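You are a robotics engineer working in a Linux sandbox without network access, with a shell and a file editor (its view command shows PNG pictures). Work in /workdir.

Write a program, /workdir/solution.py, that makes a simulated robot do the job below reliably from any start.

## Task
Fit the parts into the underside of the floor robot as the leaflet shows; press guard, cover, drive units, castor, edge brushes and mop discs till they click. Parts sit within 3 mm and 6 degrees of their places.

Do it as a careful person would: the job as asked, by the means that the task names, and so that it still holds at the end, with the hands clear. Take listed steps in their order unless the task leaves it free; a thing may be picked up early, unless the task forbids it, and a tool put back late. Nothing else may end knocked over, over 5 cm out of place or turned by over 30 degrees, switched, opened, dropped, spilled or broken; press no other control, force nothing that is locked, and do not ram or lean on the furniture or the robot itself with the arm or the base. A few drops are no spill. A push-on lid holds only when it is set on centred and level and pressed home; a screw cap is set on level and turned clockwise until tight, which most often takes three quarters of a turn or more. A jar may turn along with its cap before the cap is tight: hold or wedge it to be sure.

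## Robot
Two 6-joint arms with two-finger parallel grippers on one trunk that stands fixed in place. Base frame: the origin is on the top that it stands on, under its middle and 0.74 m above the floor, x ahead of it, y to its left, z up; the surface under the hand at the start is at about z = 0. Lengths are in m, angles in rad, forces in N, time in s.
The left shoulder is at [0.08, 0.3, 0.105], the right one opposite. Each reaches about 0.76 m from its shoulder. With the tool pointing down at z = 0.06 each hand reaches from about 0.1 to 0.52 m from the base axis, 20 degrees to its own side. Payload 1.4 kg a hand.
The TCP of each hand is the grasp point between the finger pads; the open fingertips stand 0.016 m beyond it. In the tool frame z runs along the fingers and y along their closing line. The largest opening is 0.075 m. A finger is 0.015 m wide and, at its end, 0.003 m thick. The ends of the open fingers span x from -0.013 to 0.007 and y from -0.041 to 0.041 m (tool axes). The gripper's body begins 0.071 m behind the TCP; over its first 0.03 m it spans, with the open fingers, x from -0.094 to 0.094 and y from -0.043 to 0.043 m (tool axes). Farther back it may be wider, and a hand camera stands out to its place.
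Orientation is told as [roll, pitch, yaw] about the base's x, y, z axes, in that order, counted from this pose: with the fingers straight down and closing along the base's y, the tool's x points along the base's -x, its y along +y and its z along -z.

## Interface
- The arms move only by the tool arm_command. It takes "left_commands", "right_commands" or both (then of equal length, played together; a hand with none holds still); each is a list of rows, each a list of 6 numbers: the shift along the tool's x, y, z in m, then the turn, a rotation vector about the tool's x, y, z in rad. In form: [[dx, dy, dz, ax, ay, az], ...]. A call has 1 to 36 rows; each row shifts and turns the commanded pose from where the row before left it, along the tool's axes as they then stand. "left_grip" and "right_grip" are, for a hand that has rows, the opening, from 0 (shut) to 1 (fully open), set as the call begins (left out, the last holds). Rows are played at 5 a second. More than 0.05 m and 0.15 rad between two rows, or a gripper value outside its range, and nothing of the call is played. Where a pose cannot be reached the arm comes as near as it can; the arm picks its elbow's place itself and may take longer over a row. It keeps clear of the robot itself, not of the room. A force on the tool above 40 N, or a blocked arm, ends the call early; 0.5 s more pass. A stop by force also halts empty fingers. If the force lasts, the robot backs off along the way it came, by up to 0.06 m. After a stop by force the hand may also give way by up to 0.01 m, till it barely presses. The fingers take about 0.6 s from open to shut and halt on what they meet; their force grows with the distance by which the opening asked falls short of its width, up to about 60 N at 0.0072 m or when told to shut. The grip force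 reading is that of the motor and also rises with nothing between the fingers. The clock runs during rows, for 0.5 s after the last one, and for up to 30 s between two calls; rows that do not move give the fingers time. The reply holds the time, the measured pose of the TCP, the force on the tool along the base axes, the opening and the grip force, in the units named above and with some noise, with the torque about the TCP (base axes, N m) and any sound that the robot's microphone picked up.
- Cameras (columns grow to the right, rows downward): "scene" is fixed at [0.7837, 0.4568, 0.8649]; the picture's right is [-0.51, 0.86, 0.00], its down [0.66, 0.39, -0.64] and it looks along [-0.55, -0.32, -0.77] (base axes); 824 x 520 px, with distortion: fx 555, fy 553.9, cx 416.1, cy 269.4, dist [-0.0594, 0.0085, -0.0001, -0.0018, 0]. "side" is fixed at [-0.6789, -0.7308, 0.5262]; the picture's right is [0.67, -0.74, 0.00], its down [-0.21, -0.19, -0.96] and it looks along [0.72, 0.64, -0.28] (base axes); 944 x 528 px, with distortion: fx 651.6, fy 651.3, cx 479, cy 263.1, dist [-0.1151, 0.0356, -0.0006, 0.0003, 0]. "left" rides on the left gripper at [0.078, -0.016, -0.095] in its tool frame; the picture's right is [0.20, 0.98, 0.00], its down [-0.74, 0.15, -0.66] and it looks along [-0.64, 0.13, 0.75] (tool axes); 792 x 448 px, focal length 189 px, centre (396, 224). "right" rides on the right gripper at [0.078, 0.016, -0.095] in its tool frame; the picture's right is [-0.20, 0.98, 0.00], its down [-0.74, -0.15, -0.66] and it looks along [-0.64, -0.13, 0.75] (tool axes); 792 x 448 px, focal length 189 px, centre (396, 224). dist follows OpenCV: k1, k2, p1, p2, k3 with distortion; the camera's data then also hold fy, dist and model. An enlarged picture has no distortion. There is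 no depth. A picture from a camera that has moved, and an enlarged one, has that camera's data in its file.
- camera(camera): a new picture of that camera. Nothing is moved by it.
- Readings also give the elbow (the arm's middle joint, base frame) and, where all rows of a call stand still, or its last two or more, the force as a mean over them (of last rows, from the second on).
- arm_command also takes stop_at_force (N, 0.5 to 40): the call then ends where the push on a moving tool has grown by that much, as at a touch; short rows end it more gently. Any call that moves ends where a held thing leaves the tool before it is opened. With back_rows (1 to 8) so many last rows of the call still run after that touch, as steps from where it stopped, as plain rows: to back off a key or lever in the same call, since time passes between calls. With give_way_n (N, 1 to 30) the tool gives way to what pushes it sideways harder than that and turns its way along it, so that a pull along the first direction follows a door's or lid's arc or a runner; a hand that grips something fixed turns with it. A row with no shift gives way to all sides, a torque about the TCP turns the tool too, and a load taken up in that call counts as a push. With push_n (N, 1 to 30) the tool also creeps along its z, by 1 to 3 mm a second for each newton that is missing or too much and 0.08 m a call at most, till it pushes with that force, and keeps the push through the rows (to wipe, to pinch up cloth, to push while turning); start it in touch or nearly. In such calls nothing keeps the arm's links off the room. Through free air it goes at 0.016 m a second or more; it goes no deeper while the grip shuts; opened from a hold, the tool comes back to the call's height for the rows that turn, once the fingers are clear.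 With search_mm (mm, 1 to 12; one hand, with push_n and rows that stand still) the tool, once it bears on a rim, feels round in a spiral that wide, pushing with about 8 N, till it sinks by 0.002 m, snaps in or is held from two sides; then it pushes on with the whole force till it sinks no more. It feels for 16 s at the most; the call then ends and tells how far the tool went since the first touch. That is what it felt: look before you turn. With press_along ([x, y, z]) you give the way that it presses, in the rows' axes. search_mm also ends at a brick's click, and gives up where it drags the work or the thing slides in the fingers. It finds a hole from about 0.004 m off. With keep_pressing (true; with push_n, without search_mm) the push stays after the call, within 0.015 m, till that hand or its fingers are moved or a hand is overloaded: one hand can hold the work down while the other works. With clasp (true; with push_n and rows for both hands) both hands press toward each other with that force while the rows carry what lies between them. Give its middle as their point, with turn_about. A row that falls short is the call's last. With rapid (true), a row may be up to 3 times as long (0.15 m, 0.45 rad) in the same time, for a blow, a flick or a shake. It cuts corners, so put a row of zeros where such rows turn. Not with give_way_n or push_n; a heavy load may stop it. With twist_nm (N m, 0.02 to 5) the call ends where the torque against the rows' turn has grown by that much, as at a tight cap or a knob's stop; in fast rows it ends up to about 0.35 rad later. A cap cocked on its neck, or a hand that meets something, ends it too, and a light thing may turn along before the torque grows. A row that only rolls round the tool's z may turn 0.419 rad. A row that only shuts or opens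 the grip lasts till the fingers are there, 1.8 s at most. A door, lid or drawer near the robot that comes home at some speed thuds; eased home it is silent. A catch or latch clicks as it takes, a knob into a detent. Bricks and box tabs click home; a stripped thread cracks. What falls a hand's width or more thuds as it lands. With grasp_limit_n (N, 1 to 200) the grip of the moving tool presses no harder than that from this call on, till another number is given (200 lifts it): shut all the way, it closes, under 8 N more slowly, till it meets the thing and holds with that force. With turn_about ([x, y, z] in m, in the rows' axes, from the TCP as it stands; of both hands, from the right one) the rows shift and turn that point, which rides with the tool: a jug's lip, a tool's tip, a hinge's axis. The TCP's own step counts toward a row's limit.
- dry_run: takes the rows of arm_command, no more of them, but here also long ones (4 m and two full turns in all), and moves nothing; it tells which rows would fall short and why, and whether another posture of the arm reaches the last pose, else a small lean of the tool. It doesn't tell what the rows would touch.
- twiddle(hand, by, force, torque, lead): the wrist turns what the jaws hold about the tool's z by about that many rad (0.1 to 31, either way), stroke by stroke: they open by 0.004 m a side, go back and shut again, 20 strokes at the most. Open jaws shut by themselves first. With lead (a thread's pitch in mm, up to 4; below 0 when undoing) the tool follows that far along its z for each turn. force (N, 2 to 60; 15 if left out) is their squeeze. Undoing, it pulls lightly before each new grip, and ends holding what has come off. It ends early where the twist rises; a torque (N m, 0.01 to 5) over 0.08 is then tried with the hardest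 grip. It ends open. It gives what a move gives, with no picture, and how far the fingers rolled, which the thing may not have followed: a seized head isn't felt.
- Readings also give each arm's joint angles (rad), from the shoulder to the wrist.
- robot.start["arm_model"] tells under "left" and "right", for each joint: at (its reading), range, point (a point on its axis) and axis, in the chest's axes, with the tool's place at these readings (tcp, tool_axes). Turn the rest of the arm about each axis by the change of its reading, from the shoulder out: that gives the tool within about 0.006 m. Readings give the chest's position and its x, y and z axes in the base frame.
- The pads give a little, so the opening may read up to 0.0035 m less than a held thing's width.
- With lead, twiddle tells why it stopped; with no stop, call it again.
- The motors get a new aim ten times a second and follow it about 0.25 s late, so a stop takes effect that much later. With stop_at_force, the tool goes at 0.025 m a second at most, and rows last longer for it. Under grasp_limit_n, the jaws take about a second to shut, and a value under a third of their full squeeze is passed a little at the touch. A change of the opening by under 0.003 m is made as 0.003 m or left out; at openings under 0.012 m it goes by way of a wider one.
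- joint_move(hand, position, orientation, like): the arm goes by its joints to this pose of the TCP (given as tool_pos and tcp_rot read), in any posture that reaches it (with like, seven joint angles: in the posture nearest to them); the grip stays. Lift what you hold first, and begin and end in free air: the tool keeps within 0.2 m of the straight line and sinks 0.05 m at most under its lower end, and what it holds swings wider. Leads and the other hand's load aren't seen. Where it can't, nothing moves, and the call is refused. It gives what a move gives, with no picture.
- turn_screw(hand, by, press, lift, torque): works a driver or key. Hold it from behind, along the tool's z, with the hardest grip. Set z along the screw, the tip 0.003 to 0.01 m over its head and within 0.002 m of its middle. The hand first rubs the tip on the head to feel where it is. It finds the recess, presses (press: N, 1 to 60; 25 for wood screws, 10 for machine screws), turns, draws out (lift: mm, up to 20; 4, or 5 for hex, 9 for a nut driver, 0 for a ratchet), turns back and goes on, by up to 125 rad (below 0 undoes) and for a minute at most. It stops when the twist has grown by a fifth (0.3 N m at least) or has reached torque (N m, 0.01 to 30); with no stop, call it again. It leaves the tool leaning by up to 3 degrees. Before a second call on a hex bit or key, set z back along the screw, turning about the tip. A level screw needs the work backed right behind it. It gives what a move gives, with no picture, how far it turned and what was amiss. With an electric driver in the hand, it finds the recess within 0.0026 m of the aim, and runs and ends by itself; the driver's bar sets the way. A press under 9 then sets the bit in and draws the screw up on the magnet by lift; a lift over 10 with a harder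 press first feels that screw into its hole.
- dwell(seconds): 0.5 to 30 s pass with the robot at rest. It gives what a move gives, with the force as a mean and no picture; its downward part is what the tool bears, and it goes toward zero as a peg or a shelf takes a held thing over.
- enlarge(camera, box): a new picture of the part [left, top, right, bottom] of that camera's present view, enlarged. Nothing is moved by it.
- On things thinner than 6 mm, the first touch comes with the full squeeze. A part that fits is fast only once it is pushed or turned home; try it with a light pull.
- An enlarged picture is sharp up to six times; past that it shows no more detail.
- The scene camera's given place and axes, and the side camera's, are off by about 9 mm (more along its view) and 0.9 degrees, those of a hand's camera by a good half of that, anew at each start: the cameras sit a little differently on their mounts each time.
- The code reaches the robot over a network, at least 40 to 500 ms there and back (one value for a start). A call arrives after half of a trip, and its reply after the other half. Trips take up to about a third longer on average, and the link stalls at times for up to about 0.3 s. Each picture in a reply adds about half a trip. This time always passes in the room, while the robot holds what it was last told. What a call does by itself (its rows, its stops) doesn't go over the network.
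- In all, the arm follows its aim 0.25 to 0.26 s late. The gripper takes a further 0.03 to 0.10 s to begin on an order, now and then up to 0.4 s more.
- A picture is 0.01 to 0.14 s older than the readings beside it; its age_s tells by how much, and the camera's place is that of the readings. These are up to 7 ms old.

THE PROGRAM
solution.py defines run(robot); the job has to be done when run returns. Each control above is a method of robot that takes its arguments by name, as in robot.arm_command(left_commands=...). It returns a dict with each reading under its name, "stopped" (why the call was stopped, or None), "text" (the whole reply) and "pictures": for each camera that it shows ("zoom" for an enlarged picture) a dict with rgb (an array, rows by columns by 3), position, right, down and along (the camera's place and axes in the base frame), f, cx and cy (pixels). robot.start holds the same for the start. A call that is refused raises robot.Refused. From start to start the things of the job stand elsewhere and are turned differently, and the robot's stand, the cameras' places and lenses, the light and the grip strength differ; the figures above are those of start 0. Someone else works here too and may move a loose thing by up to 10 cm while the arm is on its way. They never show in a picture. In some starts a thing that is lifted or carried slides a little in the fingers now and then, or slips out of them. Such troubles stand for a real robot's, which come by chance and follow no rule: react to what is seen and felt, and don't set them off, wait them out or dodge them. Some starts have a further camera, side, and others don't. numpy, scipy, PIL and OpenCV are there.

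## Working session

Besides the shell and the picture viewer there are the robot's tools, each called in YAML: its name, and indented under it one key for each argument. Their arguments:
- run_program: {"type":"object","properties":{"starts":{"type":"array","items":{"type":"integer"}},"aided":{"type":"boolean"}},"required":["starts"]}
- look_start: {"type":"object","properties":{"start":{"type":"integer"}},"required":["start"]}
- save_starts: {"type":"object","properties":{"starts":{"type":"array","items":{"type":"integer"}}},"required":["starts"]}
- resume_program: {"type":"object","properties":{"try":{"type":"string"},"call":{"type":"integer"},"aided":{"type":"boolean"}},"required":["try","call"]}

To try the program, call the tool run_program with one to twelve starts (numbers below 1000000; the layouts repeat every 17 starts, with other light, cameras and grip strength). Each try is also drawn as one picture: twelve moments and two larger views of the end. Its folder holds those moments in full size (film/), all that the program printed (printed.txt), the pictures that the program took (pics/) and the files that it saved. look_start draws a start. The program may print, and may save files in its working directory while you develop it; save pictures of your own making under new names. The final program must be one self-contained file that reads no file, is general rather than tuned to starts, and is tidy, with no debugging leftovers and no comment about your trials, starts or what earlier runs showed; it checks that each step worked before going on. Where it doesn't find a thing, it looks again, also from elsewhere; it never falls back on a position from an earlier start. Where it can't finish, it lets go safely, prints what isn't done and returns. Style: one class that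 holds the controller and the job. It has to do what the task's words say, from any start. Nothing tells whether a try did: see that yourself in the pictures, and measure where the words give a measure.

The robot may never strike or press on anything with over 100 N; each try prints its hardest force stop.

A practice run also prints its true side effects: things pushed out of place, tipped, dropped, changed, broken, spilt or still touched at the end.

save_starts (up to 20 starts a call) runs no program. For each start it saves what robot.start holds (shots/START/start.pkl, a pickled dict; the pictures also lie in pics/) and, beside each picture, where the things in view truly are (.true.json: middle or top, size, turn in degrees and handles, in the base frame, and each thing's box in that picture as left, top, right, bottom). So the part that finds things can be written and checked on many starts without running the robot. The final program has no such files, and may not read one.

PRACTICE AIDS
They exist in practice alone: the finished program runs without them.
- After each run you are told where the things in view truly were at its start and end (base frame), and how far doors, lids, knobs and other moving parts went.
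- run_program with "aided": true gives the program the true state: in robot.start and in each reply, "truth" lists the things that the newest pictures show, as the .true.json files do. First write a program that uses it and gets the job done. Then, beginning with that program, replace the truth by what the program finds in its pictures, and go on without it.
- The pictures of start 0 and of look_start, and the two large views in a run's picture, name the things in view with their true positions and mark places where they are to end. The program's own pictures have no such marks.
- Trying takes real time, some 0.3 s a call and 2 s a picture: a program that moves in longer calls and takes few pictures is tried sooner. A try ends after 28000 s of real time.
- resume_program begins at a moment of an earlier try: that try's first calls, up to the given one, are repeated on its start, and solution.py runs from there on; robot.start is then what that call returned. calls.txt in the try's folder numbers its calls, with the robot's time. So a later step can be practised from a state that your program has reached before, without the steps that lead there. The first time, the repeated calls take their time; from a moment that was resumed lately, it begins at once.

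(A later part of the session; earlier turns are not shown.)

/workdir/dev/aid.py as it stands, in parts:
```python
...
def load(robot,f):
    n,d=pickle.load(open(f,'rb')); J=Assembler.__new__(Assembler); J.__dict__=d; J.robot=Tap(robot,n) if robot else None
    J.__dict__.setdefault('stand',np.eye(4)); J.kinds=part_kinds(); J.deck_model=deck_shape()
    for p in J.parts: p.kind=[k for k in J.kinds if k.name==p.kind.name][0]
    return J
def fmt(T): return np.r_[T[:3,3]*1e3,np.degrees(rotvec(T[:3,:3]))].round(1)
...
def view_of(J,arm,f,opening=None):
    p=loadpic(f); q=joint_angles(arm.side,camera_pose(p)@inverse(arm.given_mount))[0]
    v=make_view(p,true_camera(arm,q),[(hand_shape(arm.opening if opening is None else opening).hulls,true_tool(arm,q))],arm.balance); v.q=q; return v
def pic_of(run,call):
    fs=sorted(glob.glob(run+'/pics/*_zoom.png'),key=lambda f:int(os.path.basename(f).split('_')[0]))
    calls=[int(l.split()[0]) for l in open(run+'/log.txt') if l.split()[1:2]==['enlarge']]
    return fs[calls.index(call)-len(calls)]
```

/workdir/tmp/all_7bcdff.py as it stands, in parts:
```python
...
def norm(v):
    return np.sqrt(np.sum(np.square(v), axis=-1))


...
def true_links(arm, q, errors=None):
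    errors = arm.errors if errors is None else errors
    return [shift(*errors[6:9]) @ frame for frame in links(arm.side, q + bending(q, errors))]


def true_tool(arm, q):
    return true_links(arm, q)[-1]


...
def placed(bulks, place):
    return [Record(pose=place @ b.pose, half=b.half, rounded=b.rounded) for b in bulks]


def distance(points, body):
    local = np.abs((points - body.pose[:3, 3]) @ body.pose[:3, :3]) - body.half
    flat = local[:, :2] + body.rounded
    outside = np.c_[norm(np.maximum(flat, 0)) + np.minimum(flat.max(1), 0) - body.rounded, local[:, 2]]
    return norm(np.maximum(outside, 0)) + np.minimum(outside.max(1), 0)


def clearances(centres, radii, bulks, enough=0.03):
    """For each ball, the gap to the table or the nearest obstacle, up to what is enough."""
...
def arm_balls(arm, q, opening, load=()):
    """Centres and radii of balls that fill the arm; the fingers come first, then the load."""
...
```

```bash
cd /workdir && cat dev/aid.py dev/stub_full.py dev/lib.py dev/ed.py dev/chk.py dev/build.py dev/lv.sh dev/plantest.py; ls dev runs; df -h . | tail -1
```

```text
from lib import *
NAMES=dict(zip(["brush roller","roller guard","battery pack","battery cover","drive unit","ball castor","dust box","filter cassette","edge brush","mop disc"],range(10)))
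def things_of(d):
    return d if isinstance(d,list) else d.get('things',d)
def true_pose(kind,t):
    R=spin(np.radians(t['yaw']))
    if t['tilt']>60: R=R@kind.lying
    return shift(*t['centre'])@R@shift(*-kind.model.centre)
def true_deck(ts):
    t=[t for t in ts if t['name']=='floor robot'][0]; return shift(*t['centre'][:2],DECK_HEIGHT)@spin(np.radians(t['yaw']))
def all_truth(n):
    out={}
    for f in sorted(glob.glob(f'/workdir/shots/{n%17}/pics/*.true.json')):
        for t in things_of(json.load(open(f))): out[t['name'],tuple(t['centre'])]=t
    return list(out.values())
def adopt(J,ts):
    W=J.deck@inverse(true_deck(ts)); J.parts=[]
    if J.board is None: J.board=shift(J.deck[0,3]-0.008,J.deck[1,3])@spin(-np.pi/2); J.leaflet=J.board@shift(y=0.172)
    for t in ts:
        if t['name'] in NAMES:
            k=J.kinds[NAMES[t['name']]]; J.parts.append(Record(kind=k,pose=W@true_pose(k,t),seat=None,tilt=t['tilt'],clicked=False,presses=0,last=None))
        if t['name']=='floor robot board':
            J.board=W@shift(*t['centre'][:2])@spin(np.radians(t['yaw']))
            if J.board[0,1]<0: J.board=J.board@spin(np.pi)
            J.leaflet=J.board@shift(y=0.172)
    for p in J.parts:
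        if 1<p.tilt<60:
            c=carry(inverse(J.board),p.pose[:3,3])[:2]; k=np.argmax(np.abs(c)-[.39,.16]); out=J.board[:3,k]*np.sign(c[k])
            p.pose=nudge(p.pose,np.r_[0,0,0,cross(Z_AXIS,out)*np.radians(p.tilt)],p.kind.model.centre)
class Fake:
    def __init__(s,n): s.start=pickle.load(open(f'/workdir/shots/{n}/start.pkl','rb'))
class Tap:
    """logs calls, counts them"""
    def __init__(s,robot,count=0): s.r=robot; s.n=count; s.start=robot.start; s.Refused=robot.Refused; s.f=open('log.txt','a'); s.last=None
    def note(s,*a): print(*a,file=s.f,flush=True)
    def __getattr__(s,name):
        def call(**k):
            s.n+=1; r=getattr(s.r,name)(**k); s.last=r
            o={a:(len(b) if a.endswith('commands') else np.round(b,3) if a!='camera' and a!='hand' else b) for a,b in k.items() if a not in('like','position','orientation')}
            h=k.get('hand') or ('left' if 'left_commands' in k else 'right' if 'right_commands' in k else None)
            extra=[l for l in r['text'].split('\n') if not l.startswith(('t:','left_','right_','chest','left joints','right joints','stopped'))]
            s.note(s.n,name,' '.join(f'{a}={b}' for a,b in o.items()),*(('z',round(r[h+'_tool_pos'][2]*1e3,1),'F',r[h+'_wrist_force'],'op',r[h+'_opening'],r[h+'_grasp_force']) if h else ()),r['stopped'] or '',' | '.join(extra)[:400] if h else '')
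            return r
        return call
def save(J,name):
    r=J.robot; J.robot=None; pickle.dump((r.n,J.__dict__),open(name+'.pkl','wb')); J.robot=r; r.note('checkpoint',name,r.n)
def load(robot,f):
    n,d=pickle.load(open(f,'rb')); J=Assembler.__new__(Assembler); J.__dict__=d; J.robot=Tap(robot,n) if robot else None
    J.__dict__.setdefault('stand',np.eye(4)); J.kinds=part_kinds(); J.deck_model=deck_shape()
    for p in J.parts: p.kind=[k for k in J.kinds if k.name==p.kind.name][0]
    return J
def fmt(T): return np.r_[T[:3,3]*1e3,np.degrees(rotvec(T[:3,:3]))].round(1)
def fgap(g): return np.r_[g[:3]*1e3,np.degrees(g[3:])].round(1)
def _trace(self,tag,*a):
    if self.robot is None or not hasattr(self.robot,'note'): return
    if len(a)==4 and hasattr(a[0],'image'):
        view,model,found,start=a
        if start is None: return self.robot.note('   ',tag,'nothing')
        self.robot.note('   ',tag,f'q {found.quality:.2f} c {found.colour:.2f} e {found.edge:.2f} s {found.support:.2f} n {found.count}',fgap(gap(start,found.pose,model.centre)))
        cv2.imwrite(f'v{self.robot.n:04d}_{tag}{"b"*len(glob.glob(f"v{self.robot.n:04d}_{tag}*"))}.jpg',draw(view,model,found.pose),[1,80])
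    elif tag=='checkpoint': save(self,f'c{self.robot.n}')
    elif tag=='move':
        m=a[0]; self.robot.note('>>',self.robot.n,m.part.kind.name,m.arm.name,f'grip {fgap(gap(m.part.kind.grips[0].pose,m.grip.pose)).round()} cost {m.grip.cost:.1f} total {m.total:.1f} from',(m.start[:3,3]*1e3).round(),f'tilt {np.degrees(tilt_of(m.start)):.0f} to','seat' if m.seat is not None else f'{(m.stand[:3,3]*1e3).round()} tilt {np.degrees(tilt_of(m.stand)):.0f}')
    elif isinstance(a[0],np.ndarray) and len(a)==1: self.robot.note(' >',self.robot.n,tag,fgap(a[0]))
    else: self.robot.note('>>',self.robot.n,tag,*a)
Assembler.trace=_trace
def view_of(J,arm,f,opening=None):
    p=loadpic(f); q=joint_angles(arm.side,camera_pose(p)@inverse(arm.given_mount))[0]
    v=make_view(p,true_camera(arm,q),[(hand_shape(arm.opening if opening is None else opening).hulls,true_tool(arm,q))],arm.balance); v.q=q; return v
def pic_of(run,call):
    fs=sorted(glob.glob(run+'/pics/*_zoom.png'),key=lambda f:int(os.path.basename(f).split('_')[0]))
    calls=[int(l.split()[0]) for l in open(run+'/log.txt') if l.split()[1:2]==['enlarge']]
    return fs[calls.index(call)-len(calls)]
import sys; sys.path.insert(0,'/workdir/dev')
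from aid import *
def run(robot):
    t0=time.time(); J=Assembler(Tap(robot)); J.run(); print('real',round(time.time()-t0))
import os
os.environ['OPENBLAS_NUM_THREADS']='1'
import glob,os
_d=os.path.dirname(os.path.abspath(__file__))
_src=''.join(open(_f).read() for _f in sorted(glob.glob(_d+'/src/*.py')))
import hashlib; _f=f'{_d}/../tmp/all_{hashlib.md5(_src.encode()).hexdigest()[:6]}.py'
if not os.path.exists(_f): open(_f,'w').write(_src)
exec(compile(_src,_f,'exec'))
import json,pickle,time
from mont import mont
np.set_printoptions(precision=2,suppress=True,linewidth=200)
def loadpic(f):
    p=json.load(open(f[:-3]+'json')); p['rgb']=np.ascontiguousarray(cv2.imread(f)[:,:,::-1]); return p
def canvas(v,S=1): return cv2.resize(np.clip((v.image[:,:,::-1]/255.)**0.75*330,0,255).astype(np.uint8),None,fx=S,fy=S,interpolation=cv2.INTER_CUBIC)
def draw(v,model,T,im=None,S=1,col=None):
    if im is None: im=canvas(v,S)
    e=visible_edges(model,T,v)
    if len(e.points)<2: return im
    off,w,_=match_edges(v,T,e,1.2,model.centre); u=edge_lines(v,inverse(v.pose)@T,e)[1]
    for a,b in zip(u,w): cv2.circle(im,tuple(np.round(((a+0.5)*S-0.5)*8).astype(int)),7,col or ((0,255,0) if b>0.3 else (0,0,255)),-1,cv2.LINE_AA,3)
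    return im
def bundle(build,par,free,obs,blurs=(4,3,2,2,1.5,1.5,1,1,1),prior=None,reg=1.0):
    """obs: records with view, T (pose), optional key; refines shared shape params and each pose"""
    par=dict(par)
    for blur in blurs:
        cache={}
        H=np.eye(len(free))*reg; g=np.zeros(len(free))
        for o in obs:
            key=getattr(o,'key',None)
            if key not in cache:
                mk=(lambda p:build(Record(**p))) if key is None else (lambda p:build(Record(**p),key))
                cache[key]=mk(par),[mk({**par,k:par[k]+1e-4}) for k in free]
            m,ms=cache[key]
            P=prior if prior is not None else framed(np.eye(3),[.01]*3+[.1]*3)
            f=refine(m,o.T,[o.view],P,(blur,)); o.T=f.pose; o.q=f.support
            e=visible_edges(m,o.T,o.view,2000)
            if len(e.points)<10: continue
            r,w,Jm=match_edges(o.view,o.T,e,blur,m.centre); w=w*e.weight; o.rms=np.sqrt((w*r*r).sum()/w.sum())
            K=np.stack([((((x.points-m.points)[e.index]+(x.bevel-m.bevel)[e.index,None]*e.outward*e.rim[:,None])/1e-4@o.T[:3,:3].T)*Jm[:,:3]).sum(1) if len(x.points)==len(m.points) else 0*r for x in ms],1)
            A=Jm.T@(w[:,None]*Jm)+P; B=Jm.T@(w[:,None]*K); S=np.linalg.solve(A,B)
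            H+=K.T@(w[:,None]*K)-B.T@S; g+=K.T@(w*r)-S.T@(Jm.T@(w*r))
        for k,x in zip(free,np.linalg.solve(H,g)): par[k]+=x
    print({k:round(float(par[k]),2) for k in free},'q',np.array([o.q for o in obs]),'rms',round(np.mean([getattr(o,'rms',0) for o in obs]),2))
    return par

cv2.setNumThreads(1)
def sub(f,a,b,n=1):
    f='/workdir/dev/'+f
    s=open(f).read(); assert s.count(a)>=1,(f,a); open(f,'w').write(s.replace(a,b) if n==0 else s.replace(a,b,n))
def cut(f,a,b,new):
    """replace from the start of a up to (not including) b; b=None: to the end"""
    f='/workdir/dev/'+f
    s=open(f).read(); i=s.index(a); j=len(s) if b is None else s.index(b,i+1); open(f,'w').write(s[:i]+new+s[j:])
import ast,builtins,glob,symtable,sys,re
src=open(sys.argv[1]).read() if sys.argv[1:] else ''.join(open(f).read() for f in sorted(glob.glob('/workdir/dev/src/*.py')))
top=symtable.symtable(src,'x','exec'); G={s.get_name() for s in top.get_symbols() if s.is_assigned() or s.is_imported() or s.is_namespace()}
used=set()
def walk(t):
    for s in t.get_symbols():
        if s.is_global() and s.is_referenced():
            used.add(s.get_name())
            if s.get_name() not in G and not hasattr(builtins,s.get_name()): print('undefined',s.get_name(),'in',t.get_name())
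    for c in t.get_children(): walk(c)
walk(top)
meth=set(re.findall(r'^    def (\w+)',src,re.M)); attrs=set(re.findall(r'self\.(\w+)',src)); sets=set(re.findall(r'self\.(\w+)(?= =| \|=|,.* = )',src))
print('unknown attrs',attrs-meth-sets,'unused',(G-used)|(meth-attrs-{'__init__','run'}),'lines',src.count('\n'),'long',sum(len(l)>120 and 'self.trace' not in l for l in src.split('\n')))
"""concatenates dev/src into a self-contained solution, without the trace calls"""
import ast,glob,sys
src=''.join(open(f).read() for f in sorted(glob.glob('/workdir/dev/src/*.py')))
src=src[:src.index('\n    def trace(self')]
lines=src.split('\n'); drop=set()
def is_trace(n): return isinstance(n,ast.Expr) and isinstance(n.value,ast.Call) and getattr(n.value.func,'attr','')=='trace' and getattr(n.value.func.value,'id','')=='self'
for n in ast.walk(ast.parse(src)):
    if is_trace(n) or (isinstance(n,(ast.For,ast.If)) and all(is_trace(b) for b in n.body) and not n.orelse): drop|=set(range(n.lineno-1,n.end_lineno))
out='\n'.join(l for i,l in enumerate(lines) if i not in drop).rstrip()+'\n\n\ndef run(robot):\n    Assembler(robot).run()\n'
ast.parse(out); assert 'self.trace' not in out
open(sys.argv[1] if len(sys.argv)>1 else '/workdir/solution.py','w').write(out); print(out.count('\n'),'lines')
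#!/bin/bash
# compact view of a run's log: lv.sh run [all]
f=/workdir/runs/$1/log.txt
if [ -z "$2" ]; then grep -E "^>>|left the|stopped|force|thud|refus" $f | grep -vE "patch|found" | sed 's/  */ /g; s/arm_command [a-z_]*=[0-9]*//g; s/grip \[[^]]*\] cost 0.0 //; s/\. / /g' | cut -c1-170
else grep -E "^ ?>|heard|left the" $f | grep -vE "patch|found" | cut -c1-150 | awk '/^>>/{printf "\n"} {printf "%s | ",$0}' | sed 's/  */ /g; s/arm_command [a-z_]*=[0-9]*//g'; fi
from aid import *
import sys
def setup(n):
    J=Assembler(Fake(n)); ts=all_truth(n); J.deck=true_deck(ts); adopt(J,ts)
    for t in ts:
        if 'leaflet' in t['name']: J.leaflet=shift(*t['centre'][:2])@spin(np.radians(t['yaw']))@shift(y=-.096)
    for a in J.arms: a.q=a.rest
    return J
def why(J,part):
    k=part.kind; bulks=J.obstacles(without=part); out=[]
    for a in J.arms:
        tools=part.pose@spins(k)[:,None]@np.array([g.pose for g in k.grips]); tools=tools.reshape(-1,4,4)
        sl=np.minimum(*(solve(a,raised(tools,h))[1] for h in (0,HOVER))); ok=np.flatnonzero((sl>0)&(tools[:,2,2]<-.3))
        rs=[(min(J.hand_room(a,tools[i],min(k.grips[i%len(k.grips)].width+e,.075),bulks) for e in (0,.012)),i) for i in ok]
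        rs.sort(reverse=True)
        out.append(f'{a.name} maxslack {np.nanmax(sl):.2f} n {len(ok)} '+str([(round(r*1e3),round(np.degrees(np.arccos(-tools[i,2,2]))),round(float(sl[i]),2)) for r,i in rs[:3]]))
    return out
if __name__=='__main__':
  for n in map(int,sys.argv[1:]):
    J=setup(n); line=[]; t0=time.time()
    for k in J.kinds:
        cnt=0
        while True:
            loose=[p for p in J.parts if p.kind is k and p.seat is None]
            if not loose: break
            taken=[p.seat[:3,3] for p in J.parts if p.kind is k and p.seat is not None]; seats=[s for s in k.seats if all(norm(s[:3,3]-t)>MM for t in taken)]
            try:
                m=J.best_move(loose,seats); cnt+=1
                if cnt>10: raise RuntimeError('loop')
                if m.grip.cost>.5: print('  rough',n,k.name,m.arm.name,'w',round(m.grip.width*1e3),fgap(gap(k.grips[0].pose,m.grip.pose,PINCH*Z_AXIS)),round(m.grip.cost,1),'tooltilt',round(180-np.degrees(tilt_of(m.start@m.grip.pose))),'to',fmt(m.stand))
                if m.seat is None: m.part.pose=m.stand@m.way
                else: m.part.seat=m.seat@m.way; m.part.pose=J.deck@m.part.seat
            except RuntimeError as e:
                p=loose[0]; print('  FAIL',n,k.name,(p.pose[:3,3]*1e3).round(),round(np.degrees(tilt_of(p.pose))),*why(J,p)); p.seat=seats[0]; p.pose=J.deck@p.seat
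        line.append(str(cnt))
    print(n,' '.join(line),round(time.time()-t0),'s',flush=True)
dev:
__pycache__
aid.py
ba_finger.py
ba_joint.py
ba_parts.py
ba_robot.py
ba_robot2.py
build.py
chk.py
ed.py
kin.py
kinerr.py
lib.py
lv.sh
mont.py
plantest.py
src
stub_full.py
surv.py
t.py
t2.py
truth.py
vis0.py

runs:
002_start16
004_start0
005_start0
005_start2
006_start0
007_start0
007_start17
007_start34
007_start51
008_start2
009_start2
010_start2
011_start0
011_start2
012_start0
013_start0
014_start0
015_start0
016_start0
017_start0
018_start0
019_start0
020_start0
021_start102
021_start103
021_start104
021_start105
021_start106
021_start107
022_start102
022_start107
023_start102
023_start103
024_start102
024_start103
025_start120
025_start123
025_start124
025_start125
025_start126
025_start135
/dev/vda        252G  4.5G   77G   6% /
```

View /workdir/start0/pics/000_scene.png

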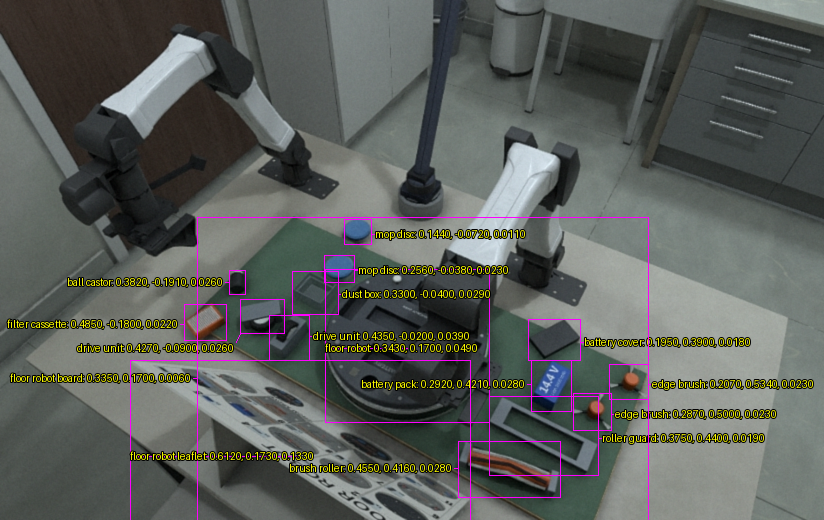

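```bash
cd /workdir && grep -h -i "reach" runs/02[1-5]*/log.txt | cut -c1-420 | head -20; grep -c -i "reach" runs/02[1-5]*/log.txt
```

```text
120 arm_command right_commands=36 z 136.4 F [-0.7, 0.7, 0.7] op 0.075 0.0  right hand out of reach, approached as far as the arm can: row 20 (row 20: the arm would meet the robot's body; short by 0.003 m and 0.122 rad)
121 arm_command right_commands=9 z 135.9 F [0.3, 1.3, 2.1] op 0.075 0.1  right hand out of reach, approached as far as the arm can: row 1 (row 1: the arm would meet the robot's body; short by 0.003 m and 0.052 rad)
123 arm_command right_commands=36 z 153.8 F [0.9, -0.6, 0.9] op 0.075 0.1  right hand out of reach, approached as far as the arm can: row 13 (row 13: joint 6 at its end (1 is at the shoulder); short by 0.005 m and 0.14 rad)
127 arm_command right_commands=36 z 155.4 F [-1.0, 1.2, 0.5] op 0.075 0.1  right hand out of reach, approached as far as the arm can: row 2 (row 2: joint 6 at its end (1 is at the shoulder); short by 0.012 m and 0.105 rad)
1088 arm_command left_commands=8 z 62.5 F [1.0, -0.6, 0.9] op 0.0733 0.2  left hand out of reach, approached as far as the arm can: row 6 (row 6: the arm would meet the other arm; short by 0.003 m and 0.017 rad)
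1089 arm_command left_commands=3 z 62.3 F [0.5, -1.1, 1.1] op 0.0733 0.0  left hand out of reach, approached as far as the arm can: row 1 (row 1: the arm would meet the other arm; short by 0.004 m and 0.017 rad)
1098 arm_command left_commands=10 z 101.3 F [-0.7, 0.7, -1.6] op 0.0733 0.0  left hand out of reach, approached as far as the arm can: row 5 (row 5: joint 4 at its end (1 is at the shoulder); short by 0.007 m and 0.0 rad)
1105 arm_command left_commands=36 z 251.2 F [-1.2, 0.1, -1.7] op 0.0733 0.0  left hand out of reach, approached as far as the arm can: row 1 (row 1: joint 4 at its end (1 is at the shoulder); short by 0.015 m and 0.105 rad)
1106 arm_command left_commands=16 z 236.5 F [-2.1, -0.2, -2.9] op 0.0733 0.1  left hand out of reach, approached as far as the arm can: row 4 (row 4: joint 4 at its end (1 is at the shoulder); short by 0.007 m and 0.035 rad)
1109 arm_command left_commands=36 z 257.7 F [2.0, -0.1, 0.9] op 0.0733 0.1  left hand out of reach, approached as far as the arm can: row 5 (row 5: joint 4 at its end (1 is at the shoulder); short by 0.011 m and 0.07 rad)
1113 arm_command left_commands=19 z 256.9 F [-0.7, 0.9, -1.0] op 0.0733 0.0  left hand out of reach, approached as far as the arm can: row 1 (row 1: joint 4 at its end (1 is at the shoulder); short by 0.014 m and 0.07 rad)
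1117 arm_command left_commands=29 z 288.8 F [-2.4, -0.6, -2.3] op 0.0733 0.0  left hand out of reach, approached as far as the arm can: row 7 (row 7: joint 6 at its end (1 is at the shoulder); short by 0.012 m and 0.052 rad)
1124 arm_command left_commands=36 z 292.6 F [-4.5, -0.4, -2.6] op 0.0733 0.0  left hand out of reach, approached as far as the arm can: row 1 (row 1: joint 6 at its end (1 is at the shoulder); short by 0.02 m and 0.087 rad)
1125 arm_command left_commands=36 z 302.1 F [-2.7, 0.2, -1.2] op 0.0733 0.0  left hand out of reach, approached as far as the arm can: row 4 (row 4: joint 4 at its end (1 is at the shoulder); short by 0.013 m and 0.122 rad)
1129 arm_command left_commands=36 z 295.8 F [1.9, -0.4, 0.8] op 0.0733 0.1  left hand out of reach, approached as far as the arm can: row 4 (row 4: joint 4 at its end (1 is at the shoulder); short by 0.011 m and 0.07 rad)
1130 arm_command left_commands=24 z 283.9 F [1.8, 0.4, 1.5] op 0.0733 0.1  left hand out of reach, approached as far as the arm can: row 3 (row 3: joint 6 at its end (1 is at the shoulder); short by 0.014 m and 0.14 rad)
1133 arm_command left_commands=25 z 293.9 F [-1.8, 0.4, -1.9] op 0.0733 0.0  left hand out of reach, approached as far as the arm can: row 1 (row 1: joint 6 at its end (1 is at the shoulder); short by 0.041 m and 0.122 rad)
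1136 arm_command left_commands=36 z 294.5 F [-1.7, -1.0, -2.2] op 0.0733 0.0  left hand out of reach, approached as far as the arm can: row 1 (row 1: joint 6 at its end (1 is at the shoulder); short by 0.015 m and 0.087 rad)
1143 arm_command left_commands=36 z 298.1 F [0.7, -0.8, 0.7] op 0.0733 0.1  left hand out of reach, approached as far as the arm can: row 1 (row 1: joint 6 at its end (1 is at the shoulder); short by 0.016 m and 0.087 rad)
1144 arm_command left_commands=36 z 310.9 F [-1.9, -0.2, -0.6] op 0.0733 0.0  left hand out of reach, approached as far as the arm can: row 2 (row 2: joint 4 at its end (1 is at the shoulder); short by 0.007 m and 0.052 rad)
runs/021_start102/log.txt:0
runs/021_start103/log.txt:0
runs/021_start104/log.txt:0
runs/021_start105/log.txt:0
runs/021_start106/log.txt:0
runs/021_start107/log.txt:0
runs/022_start102/log.txt:0
runs/022_start107/log.txt:0
runs/023_start102/log.txt:0
runs/023_start103/log.txt:0
runs/024_start102/log.txt:0
runs/024_start103/log.txt:0
runs/025_start120/log.txt:0
runs/025_start123/log.txt:0
runs/025_start124/log.txt:4
runs/025_start125/log.txt:52
runs/025_start126/log.txt:0
runs/025_start135/log.txt:0
```

```bash
cd /workdir && sed -n '/^116 /,/^124 /p' runs/025_start124/log.txt | cut -c1-200; sed -n '/^1083 /,/^1092 /p' runs/025_start125/log.txt | cut -c1-200; sed -n 118,123p runs/025_start124/calls.txt | cut -c1-300; ls runs/025_start124/*.pkl runs/025_start125/*.pkl | xargs -n1 basename | tr '\n' ' '
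```

```text
116 enlarge camera=right box=[132 117 312 219]  
    confirm q 0.31 c 0.43 e 0.47 s 0.27 n 165 [-0.4 -1.5  2.  -0.4  0.9  1.2]
117 arm_command right_commands=36 z 140.5 F [0.8, 0.1, 1.4] op 0.075 0.0  
118 arm_command right_commands=36 z 159.5 F [-0.6, -0.4, 1.4] op 0.075 0.1  
119 enlarge camera=right box=[290  22 660 232]  
120 arm_command right_commands=36 z 136.4 F [-0.7, 0.7, 0.7] op 0.075 0.0  right hand out of reach, approached as far as the arm can: row 20 (row 20: the arm would meet the robot's body; short by 0.00
121 arm_command right_commands=9 z 135.9 F [0.3, 1.3, 2.1] op 0.075 0.1  right hand out of reach, approached as far as the arm can: row 1 (row 1: the arm would meet the robot's body; short by 0.003 m 
122 enlarge camera=right box=[277   0 792 291]  
>> 122 patch 7 [ 0.14 -0.12  0.  ] 2 [('roller gu', 0.8), ('battery', 0.75), ('mop disc', 0.72), ('filter', 0.72), ('drive uni', 0.72), ('edge brus', 0.72), ('edge brus', 0.71), ('mop disc', 0.68), ('
123 arm_command right_commands=36 z 153.8 F [0.9, -0.6, 0.9] op 0.075 0.1  right hand out of reach, approached as far as the arm can: row 13 (row 13: joint 6 at its end (1 is at the shoulder); short b
124 arm_command right_commands=4 z 152.8 F [0.3, -1.8, -0.1] op 0.075 0.1  
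1083 enlarge camera=left box=[311 124 495 228]  
    part q 0.76 c 0.65 e 0.94 s 0.72 n 172 [ 0.5 -0.2 -0.  -0.2 -0.2  0. ]
 > 1083 seated [ 0.5 -0.2 -0.  -0.2 -0.2 -0. ]
checkpoint c1083 1083
>> 1083 mop disc left grip [0. 0. 0. 0. 0. 0.] cost 0.0 total 1.2 from [ 162. -146.    7.] tilt 3 to seat
1084 arm_command left_commands=30 z 82.9 F [0.4, 1.3, -0.8] op 0.0643 0.0  
1085 arm_command left_commands=4 left_grip=0.973 z 83.0 F [-0.1, 1.2, 0.7] op 0.0733 0.0  
1086 enlarge camera=left box=[295 110 510 231]  
    part q 0.41 c 0.47 e 0.59 s 0.21 n 174 [ 2.5 -3.1  0.9  0.1 -2.5  0.1]
1087 enlarge camera=left box=[256  83 561 255]  
    part q 0.51 c 0.58 e 0.67 s 0.38 n 170 [  0.2  -4.2   1.5   1.3 -12.5   0.4]
1088 arm_command left_commands=8 z 62.5 F [1.0, -0.6, 0.9] op 0.0733 0.2  left hand out of reach, approached as far as the arm can: row 6 (row 6: the arm would meet the other arm; short by 0.003 m and
1089 arm_command left_commands=3 z 62.3 F [0.5, -1.1, 1.1] op 0.0733 0.0  left hand out of reach, approached as far as the arm can: row 1 (row 1: the arm would meet the other arm; short by 0.004 m and
1090 arm_command left_commands=3 z 55.5 F [0.6, -0.2, -0.1] op 0.0733 0.1  
1091 arm_command left_commands=3 z 60.7 F [-0.6, 3.3, -0.4] op 0.0733 0.1  
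1092 arm_command left_commands=3 z 60.9 F [0.5, 0.9, 0.7] op 0.0733 0.1  
118 449.1 s arm_command
119 449.3 s enlarge
120 454.2 s arm_command
121 455.0 s arm_command
122 455.2 s enlarge
123 465.6 s arm_command
c138.pkl c159.pkl c166.pkl c177.pkl c209.pkl c213.pkl c248.pkl c263.pkl c297.pkl c311.pkl c326.pkl c331.pkl c365.pkl c382.pkl c416.pkl c430.pkl c434.pkl c437.pkl c467.pkl c495.pkl c526.pkl c541.pkl c547.pkl c554.pkl c560.pkl c577.pkl c591.pkl c595.pkl c598.pkl c601.pkl c604.pkl c607.pkl c610.pkl c613.pkl c616.pkl c619.pkl c622.pkl c625.pkl c628.pkl c631.pkl c634.pkl c66.pkl c1001.pkl c1044.pkl c1083.pkl c1097.pkl c1108.pkl c1112.pkl c1121.pkl c1128.pkl c1132.pkl c1140.pkl c1147.pkl c1151.pkl c1159.pkl c1166.pkl c1170.pkl c1178.pkl c1185.pkl c1189.pkl c1197.pkl c1206.pkl c1210.pkl c1218.pkl c1225.pkl c1231.pkl c1239.pkl c1246.pkl c1252.pkl c1259.pkl c1278.pkl c1295.pkl c1301.pkl c1337.pkl c340.pkl c344.pkl c356.pkl c380.pkl c409.pkl c432.pkl c467.pkl c505.pkl c549.pkl c568.pkl c61.pkl c629.pkl c643.pkl c670.pkl c694.pkl c734.pkl c749.pkl c769.pkl c795.pkl c866.pkl c883.pkl c921.pkl c962.pkl 
```

```bash
cd /workdir/dev && cat > t.py <<'E'
from aid import *
J=load(None,'../runs/025_start124/c138.pkl'); a=J.arms[1]
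qs=[view_of(J,a,pic_of('../runs/025_start124',c)).q for c in (119,122)]
print(qs)
for s in np.linspace(0,1,11):
    q=qs[0]*(1-s)+qs[1]*s; c,r=arm_balls(a,q,.075); g=clearances(c,r,placed(STAND_BULKS,J.stand),.2); 
    g=np.min([distance(c,b)-r for b in placed(STAND_BULKS,J.stand)],0)
    print(round(s,1),(true_tool(a,q)[:3,3]*1e3).round(),g.argmin(),len(r),round(g.min()*1e3), (c[g.argmin()]*1e3).round())
J=load(None,'../runs/025_start125/c1083.pkl'); a,b=J.arms
q=view_of(J,a,pic_of('../runs/025_start125',1087)).q
c,r=arm_balls(a,q,.073); c2,r2=arm_balls(b,b.q,b.opening)
D=norm(c[:,None]-c2)-r[:,None]-r2; i,j=np.unravel_index(D.argmin(),D.shape); print(b.q,i,j,len(r),D.min(),c[i],c2[j],r[i],r2[j])
g=np.array([distance(c,x)-r for x in placed(STAND_BULKS,J.stand)]); print(g.min(1)*1e3,g.argmin(1)); print(q, fmt(true_tool(a,q)))
print([fmt(f) for f in true_links(b,b.q)])
E
python t.py
```

```text
[array([ 0.77, -0.81,  2.22,  1.33,  1.34, -1.59]), array([ 0.57, -0.78,  2.28,  1.22,  1.27, -0.34])]
0.0 [ 201. -203.  156.] 27 89 43 [ 161. -253.  180.]
0.1 [ 200. -206.  153.] 27 89 39 [ 156. -252.  178.]
0.2 [ 198. -209.  149.] 27 89 37 [ 150. -249.  177.]
0.3 [ 196. -211.  146.] 27 89 37 [ 145. -245.  177.]
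0.4 [ 193. -213.  144.] 27 89 38 [ 140. -241.  176.]
0.5 [ 191. -214.  141.] 23 89 40 [ 142. -231.  164.]
0.6 [ 188. -214.  139.] 80 89 33 [ 165. -338.  189.]
0.7 [ 185. -213.  137.] 80 89 28 [ 149. -334.  187.]
0.8 [ 182. -212.  136.] 80 89 27 [ 135. -329.  186.]
0.9 [ 180. -210.  135.] 80 89 27 [ 121. -321.  186.]
1.0 [ 178. -207.  134.] 80 89 28 [ 109. -312.  187.]
[-0.84 -0.54  1.75  1.19  1.59  0.  ] 87 81 89 0.04828650228473871 [ 0.13 -0.18  0.25] [ 0.01 -0.23  0.27] 0.045 0.042
[118.5   90.1   41.69 162.3   98.27 201.19  81.67  36.95  85.16] [60 60 84 81 81 81 24 28  0]
[ 1.43  0.74  0.97  1.42  1.54 -1.71] [ 158.2 -143.2   81.1  177.7    1.3   -4.3]
[array([  57. , -288.5,   -1.6,    0. ,    0. ,  -47.9]), array([  70.4, -303.3,  103.4,  -12.9,  -29. ,  -46.7]), array([ -20.3, -202.8,  330.1,   28.8,   64.9,  -41.8]), array([ 118.8, -356.9,  473.4,   56.8,  127.7,  -22. ]), array([ 152.2, -393.9,  418.6,  -87.6,  -85. ,  125.3]), array([ 152.2, -393.9,  418.6,  -84.1,  -86.1,  129.5]), array([ 198.3, -459. ,  266.2,   53.7,  130. ,  -26.2])]
```

View /workdir/start0/pics/000_side.png

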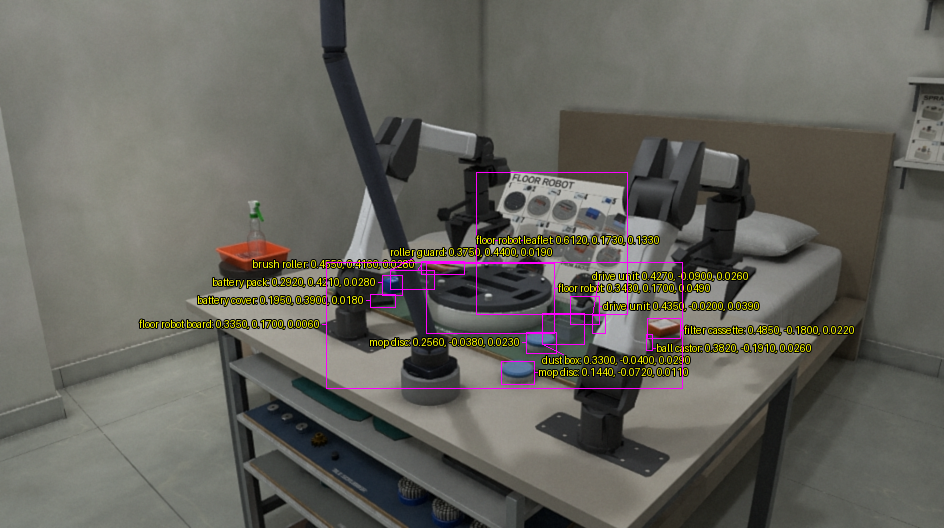

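```bash
cd /workdir && dev/lv.sh 025_start124 | cut -c1-150 | head -40; echo; dev/lv.sh 025_start126 | cut -c1-150 | head -50
```

```text
>> 138 brush roller right total 2.0 from [457 52 9.] tilt 2 to seat
152  z 33.2 F [-0.2, -0.1, 0.1] op 0.0469 0.1 stopped in row 4 (right hand): the force on the tool passed its limit at 40 N (the readings are from aft
>> 159 TROUBLE the brush roller is not where it was
>> 177 brush roller right total 1.4 from [488 37 9.] tilt 4 to seat
>> 209 roller guard left grip [ -0 0 4 0 0 180.] cost 2.4 total 7.9 from [377 83 7.] tilt 3 to [390 40 12.] tilt 0
>> 213 roller guard right total 2.0 from [362 84 10.] tilt 4 to seat
>> 263 battery right total 1.2 from [299 15 8.] tilt 0 to seat
>> 297 battery cover right total 2.3 from [180 -5 10.] tilt 14 to seat
>> 311 TROUBLE no arm can bring the battery cover to its place
>> 331 battery cover right total 1.2 from [175 -14 12.] tilt 17 to seat
>> 382 drive unit right total 1.1 from [ 475 -410 12.] tilt 1 to seat
>> 430 drive unit right total 5.4 from [ 362 -600 23.] tilt 90 to [253 -17 26.] tilt 90
>> 434 drive unit right total 5.6 from [ 368 -609 33.] tilt 96 to [253 -17 26.] tilt 90
>> 437 drive unit right grip [ -9 0 -14 -84 -84 59.] cost 0.4 total 6.4 from [ 365 -611 30.] tilt 108 to [ 120 -106 14.] tilt 90
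>> 467 drive unit left grip [ 7 0 -4 35 35 85.] cost 0.4 total 4.4 from [ 120 -106 14.] tilt 90 to [240 -0 12.] tilt 0
>> 495 drive unit right total 1.1 from [240 -0 12.] tilt 0 to seat
>> 541 castor right grip [ -6 12 -10 -102 48 94.] cost 1.2 total 7.9 from [ 661 -527 12.] tilt 91 to [ 150 -143 14.] tilt 90
>> 547 TROUBLE the castor is not where it was
>> 560 castor right grip [ -6 12 -7 -88 41 104.] cost 1.4 total 8.3 from [ 673 -460 14.] tilt 91 to [251 20 26.] tilt 90
>> 577 castor right total 4.7 from [ 673 -459 61.] tilt 93 to [150 23 14.] tilt 90
>> 577 TROUBLE the right arm has no free way
>> 595 TROUBLE no arm can bring the castor to its place
>> 598 TROUBLE no arm can bring the castor to its place
>> 601 TROUBLE no arm can bring the castor to its place
>> 604 TROUBLE no arm can bring the castor to its place
>> 607 TROUBLE no arm can bring the castor to its place
>> 610 TROUBLE no arm can bring the castor to its place
>> 613 TROUBLE no arm can bring the castor to its place
>> 616 TROUBLE no arm can bring the castor to its place
>> 619 TROUBLE no arm can bring the castor to its place
>> 622 TROUBLE no arm can bring the castor to its place
>> 625 TROUBLE no arm can bring the castor to its place
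>> 628 TROUBLE no arm can bring the castor to its place
>> 631 TROUBLE no arm can bring the castor to its place
>> 634 TROUBLE no arm can bring the castor to its place

>> 144 brush roller left total 2.3 from [461 105 6.] tilt 2 to [210 -0 12.] tilt 0
>> 163 brush roller right total 1.1 from [210 -0 12.] tilt 0 to seat
>> 194 roller guard right total 1.7 from [367 50 9.] tilt 1 to seat
>> 234 battery right total 1.3 from [296 -6 14.] tilt 1 to seat
>> 265 battery cover right total 1.2 from [130 -17 5.] tilt 8 to seat
>> 313 drive unit right grip [ 7 0 -4 35 35 85.] cost 0.4 total 4.4 from [ 420 -426 25.] tilt 90 to [120 -80 0.] tilt 0
>> 339 TROUBLE the right arm has no free way
>> 357 drive unit right grip [ 7 0 -4 35 35 85.] cost 0.4 total 4.4 from [ 416 -427 24.] tilt 90 to [120 -80 0.] tilt 0
>> 382 TROUBLE the right arm has no free way
>> 400 drive unit right grip [ 7 0 -4 35 35 85.] cost 0.4 total 4.4 from [ 415 -428 25.] tilt 90 to [120 -80 0.] tilt 0
>> 427 TROUBLE the right arm has no free way
>> 444 drive unit right grip [ 7 0 -4 35 35 85.] cost 0.4 total 4.4 from [ 415 -428 26.] tilt 90 to [120 -80 0.] tilt 0
>> 463 TROUBLE the right arm has no free way
>> 481 drive unit right grip [ 7 0 -4 35 35 85.] cost 0.4 total 4.4 from [ 414 -427 25.] tilt 90 to [120 -80 0.] tilt 0
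>> 498 TROUBLE the right arm has no free way
>> 517 drive unit right grip [ 7 0 -4 35 35 85.] cost 0.4 total 4.4 from [ 413 -426 26.] tilt 90 to [120 -80 0.] tilt 0
>> 540 TROUBLE the right arm has no free way
>> 556 drive unit right grip [ 7 0 -4 35 35 85.] cost 0.4 total 4.4 from [ 414 -426 26.] tilt 90 to [120 -80 0.] tilt 0
>> 578 TROUBLE the right arm has no free way
>> 596 drive unit right grip [ 7 0 -4 35 35 85.] cost 0.4 total 4.4 from [ 413 -425 24.] tilt 90 to [120 -80 0.] tilt 0
>> 616 TROUBLE the right arm has no free way
>> 635 drive unit right grip [ 7 0 -4 35 35 85.] cost 0.4 total 4.4 from [ 412 -421 25.] tilt 90 to [120 -80 0.] tilt 0
656  z 76.0 F [-0.1, -0.6, -0.8] op 0.0 37.9 stopped in row 10 (right hand): the held thing left the tool; the commanded pose is now the measured one 
>> 656 TROUBLE the drive unit is not held as it should be
>> 671 drive unit right grip [ 7 0 -4 35 35 85.] cost 0.4 total 4.4 from [ 410 -420 25.] tilt 90 to [120 -80 0.] tilt 0
>> 685 TROUBLE the right arm has no free way
>> 702 drive unit right grip [ 7 0 -4 35 35 85.] cost 0.4 total 4.4 from [ 412 -419 25.] tilt 90 to [120 -80 0.] tilt 0
>> 717 TROUBLE the right arm has no free way
>> 735 drive unit right grip [ 7 0 -4 35 35 85.] cost 0.4 total 4.4 from [ 412 -422 24.] tilt 90 to [120 -80 0.] tilt 0
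>> 752 drive unit right grip [20 -0 -3 27 31 86.] cost 0.4 total 3.0 from [ 407 -419 47.] tilt 80 to [210 -80 12.] tilt 0
>> 761 drive unit right total 1.1 from [210 -80 12.] tilt 0 to seat
>> 813 drive unit right grip [-11 7 -8 -35 -96 -29.] cost 2.2 total 10.7 from [ 483 -505 27.] tilt 100 to [236 40 26.] tilt 90
>> 838 drive unit right grip [ 7 0 -4 35 35 85.] cost 0.4 total 4.4 from [236 40 26.] tilt 90 to [120 -80 0.] tilt 0
>> 853 TROUBLE the right arm has no free way
>> 873 drive unit right grip [ 6 0 -3 31 31 86.] cost 0.4 total 4.1 from [226 34 21.] tilt 82 to [210 -80 12.] tilt 0
>> 904 drive unit right total 1.1 from [210 -80 12.] tilt 0 to seat
>> 952 castor right grip [ 3 13 -11 -92 -65 -78.] cost 1.6 total 8.4 from [ 427 -620 17.] tilt 93 to [120 -63 14.] tilt 90
>> 969 TROUBLE no arm can bring the castor to its place
>> 988 castor right total 3.7 from [ 421 -619 33.] tilt 90 to [240 -40 12.] tilt 0
>> 1013 castor right total 1.2 from [240 -40 12.] tilt 0 to seat
>> 1055 TROUBLE no arm can bring the castor to its place
>> 1059 TROUBLE no arm can bring the castor to its place
>> 1062 TROUBLE no arm can bring the castor to its place
>> 1065 TROUBLE no arm can bring the castor to its place
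>> 1068 TROUBLE no arm can bring the castor to its place
>> 1071 TROUBLE no arm can bring the castor to its place
>> 1074 TROUBLE no arm can bring the castor to its place
>> 1077 TROUBLE no arm can bring the castor to its place
>> 1080 TROUBLE no arm can bring the castor to its place
>> 1083 TROUBLE no arm can bring the castor to its place
```

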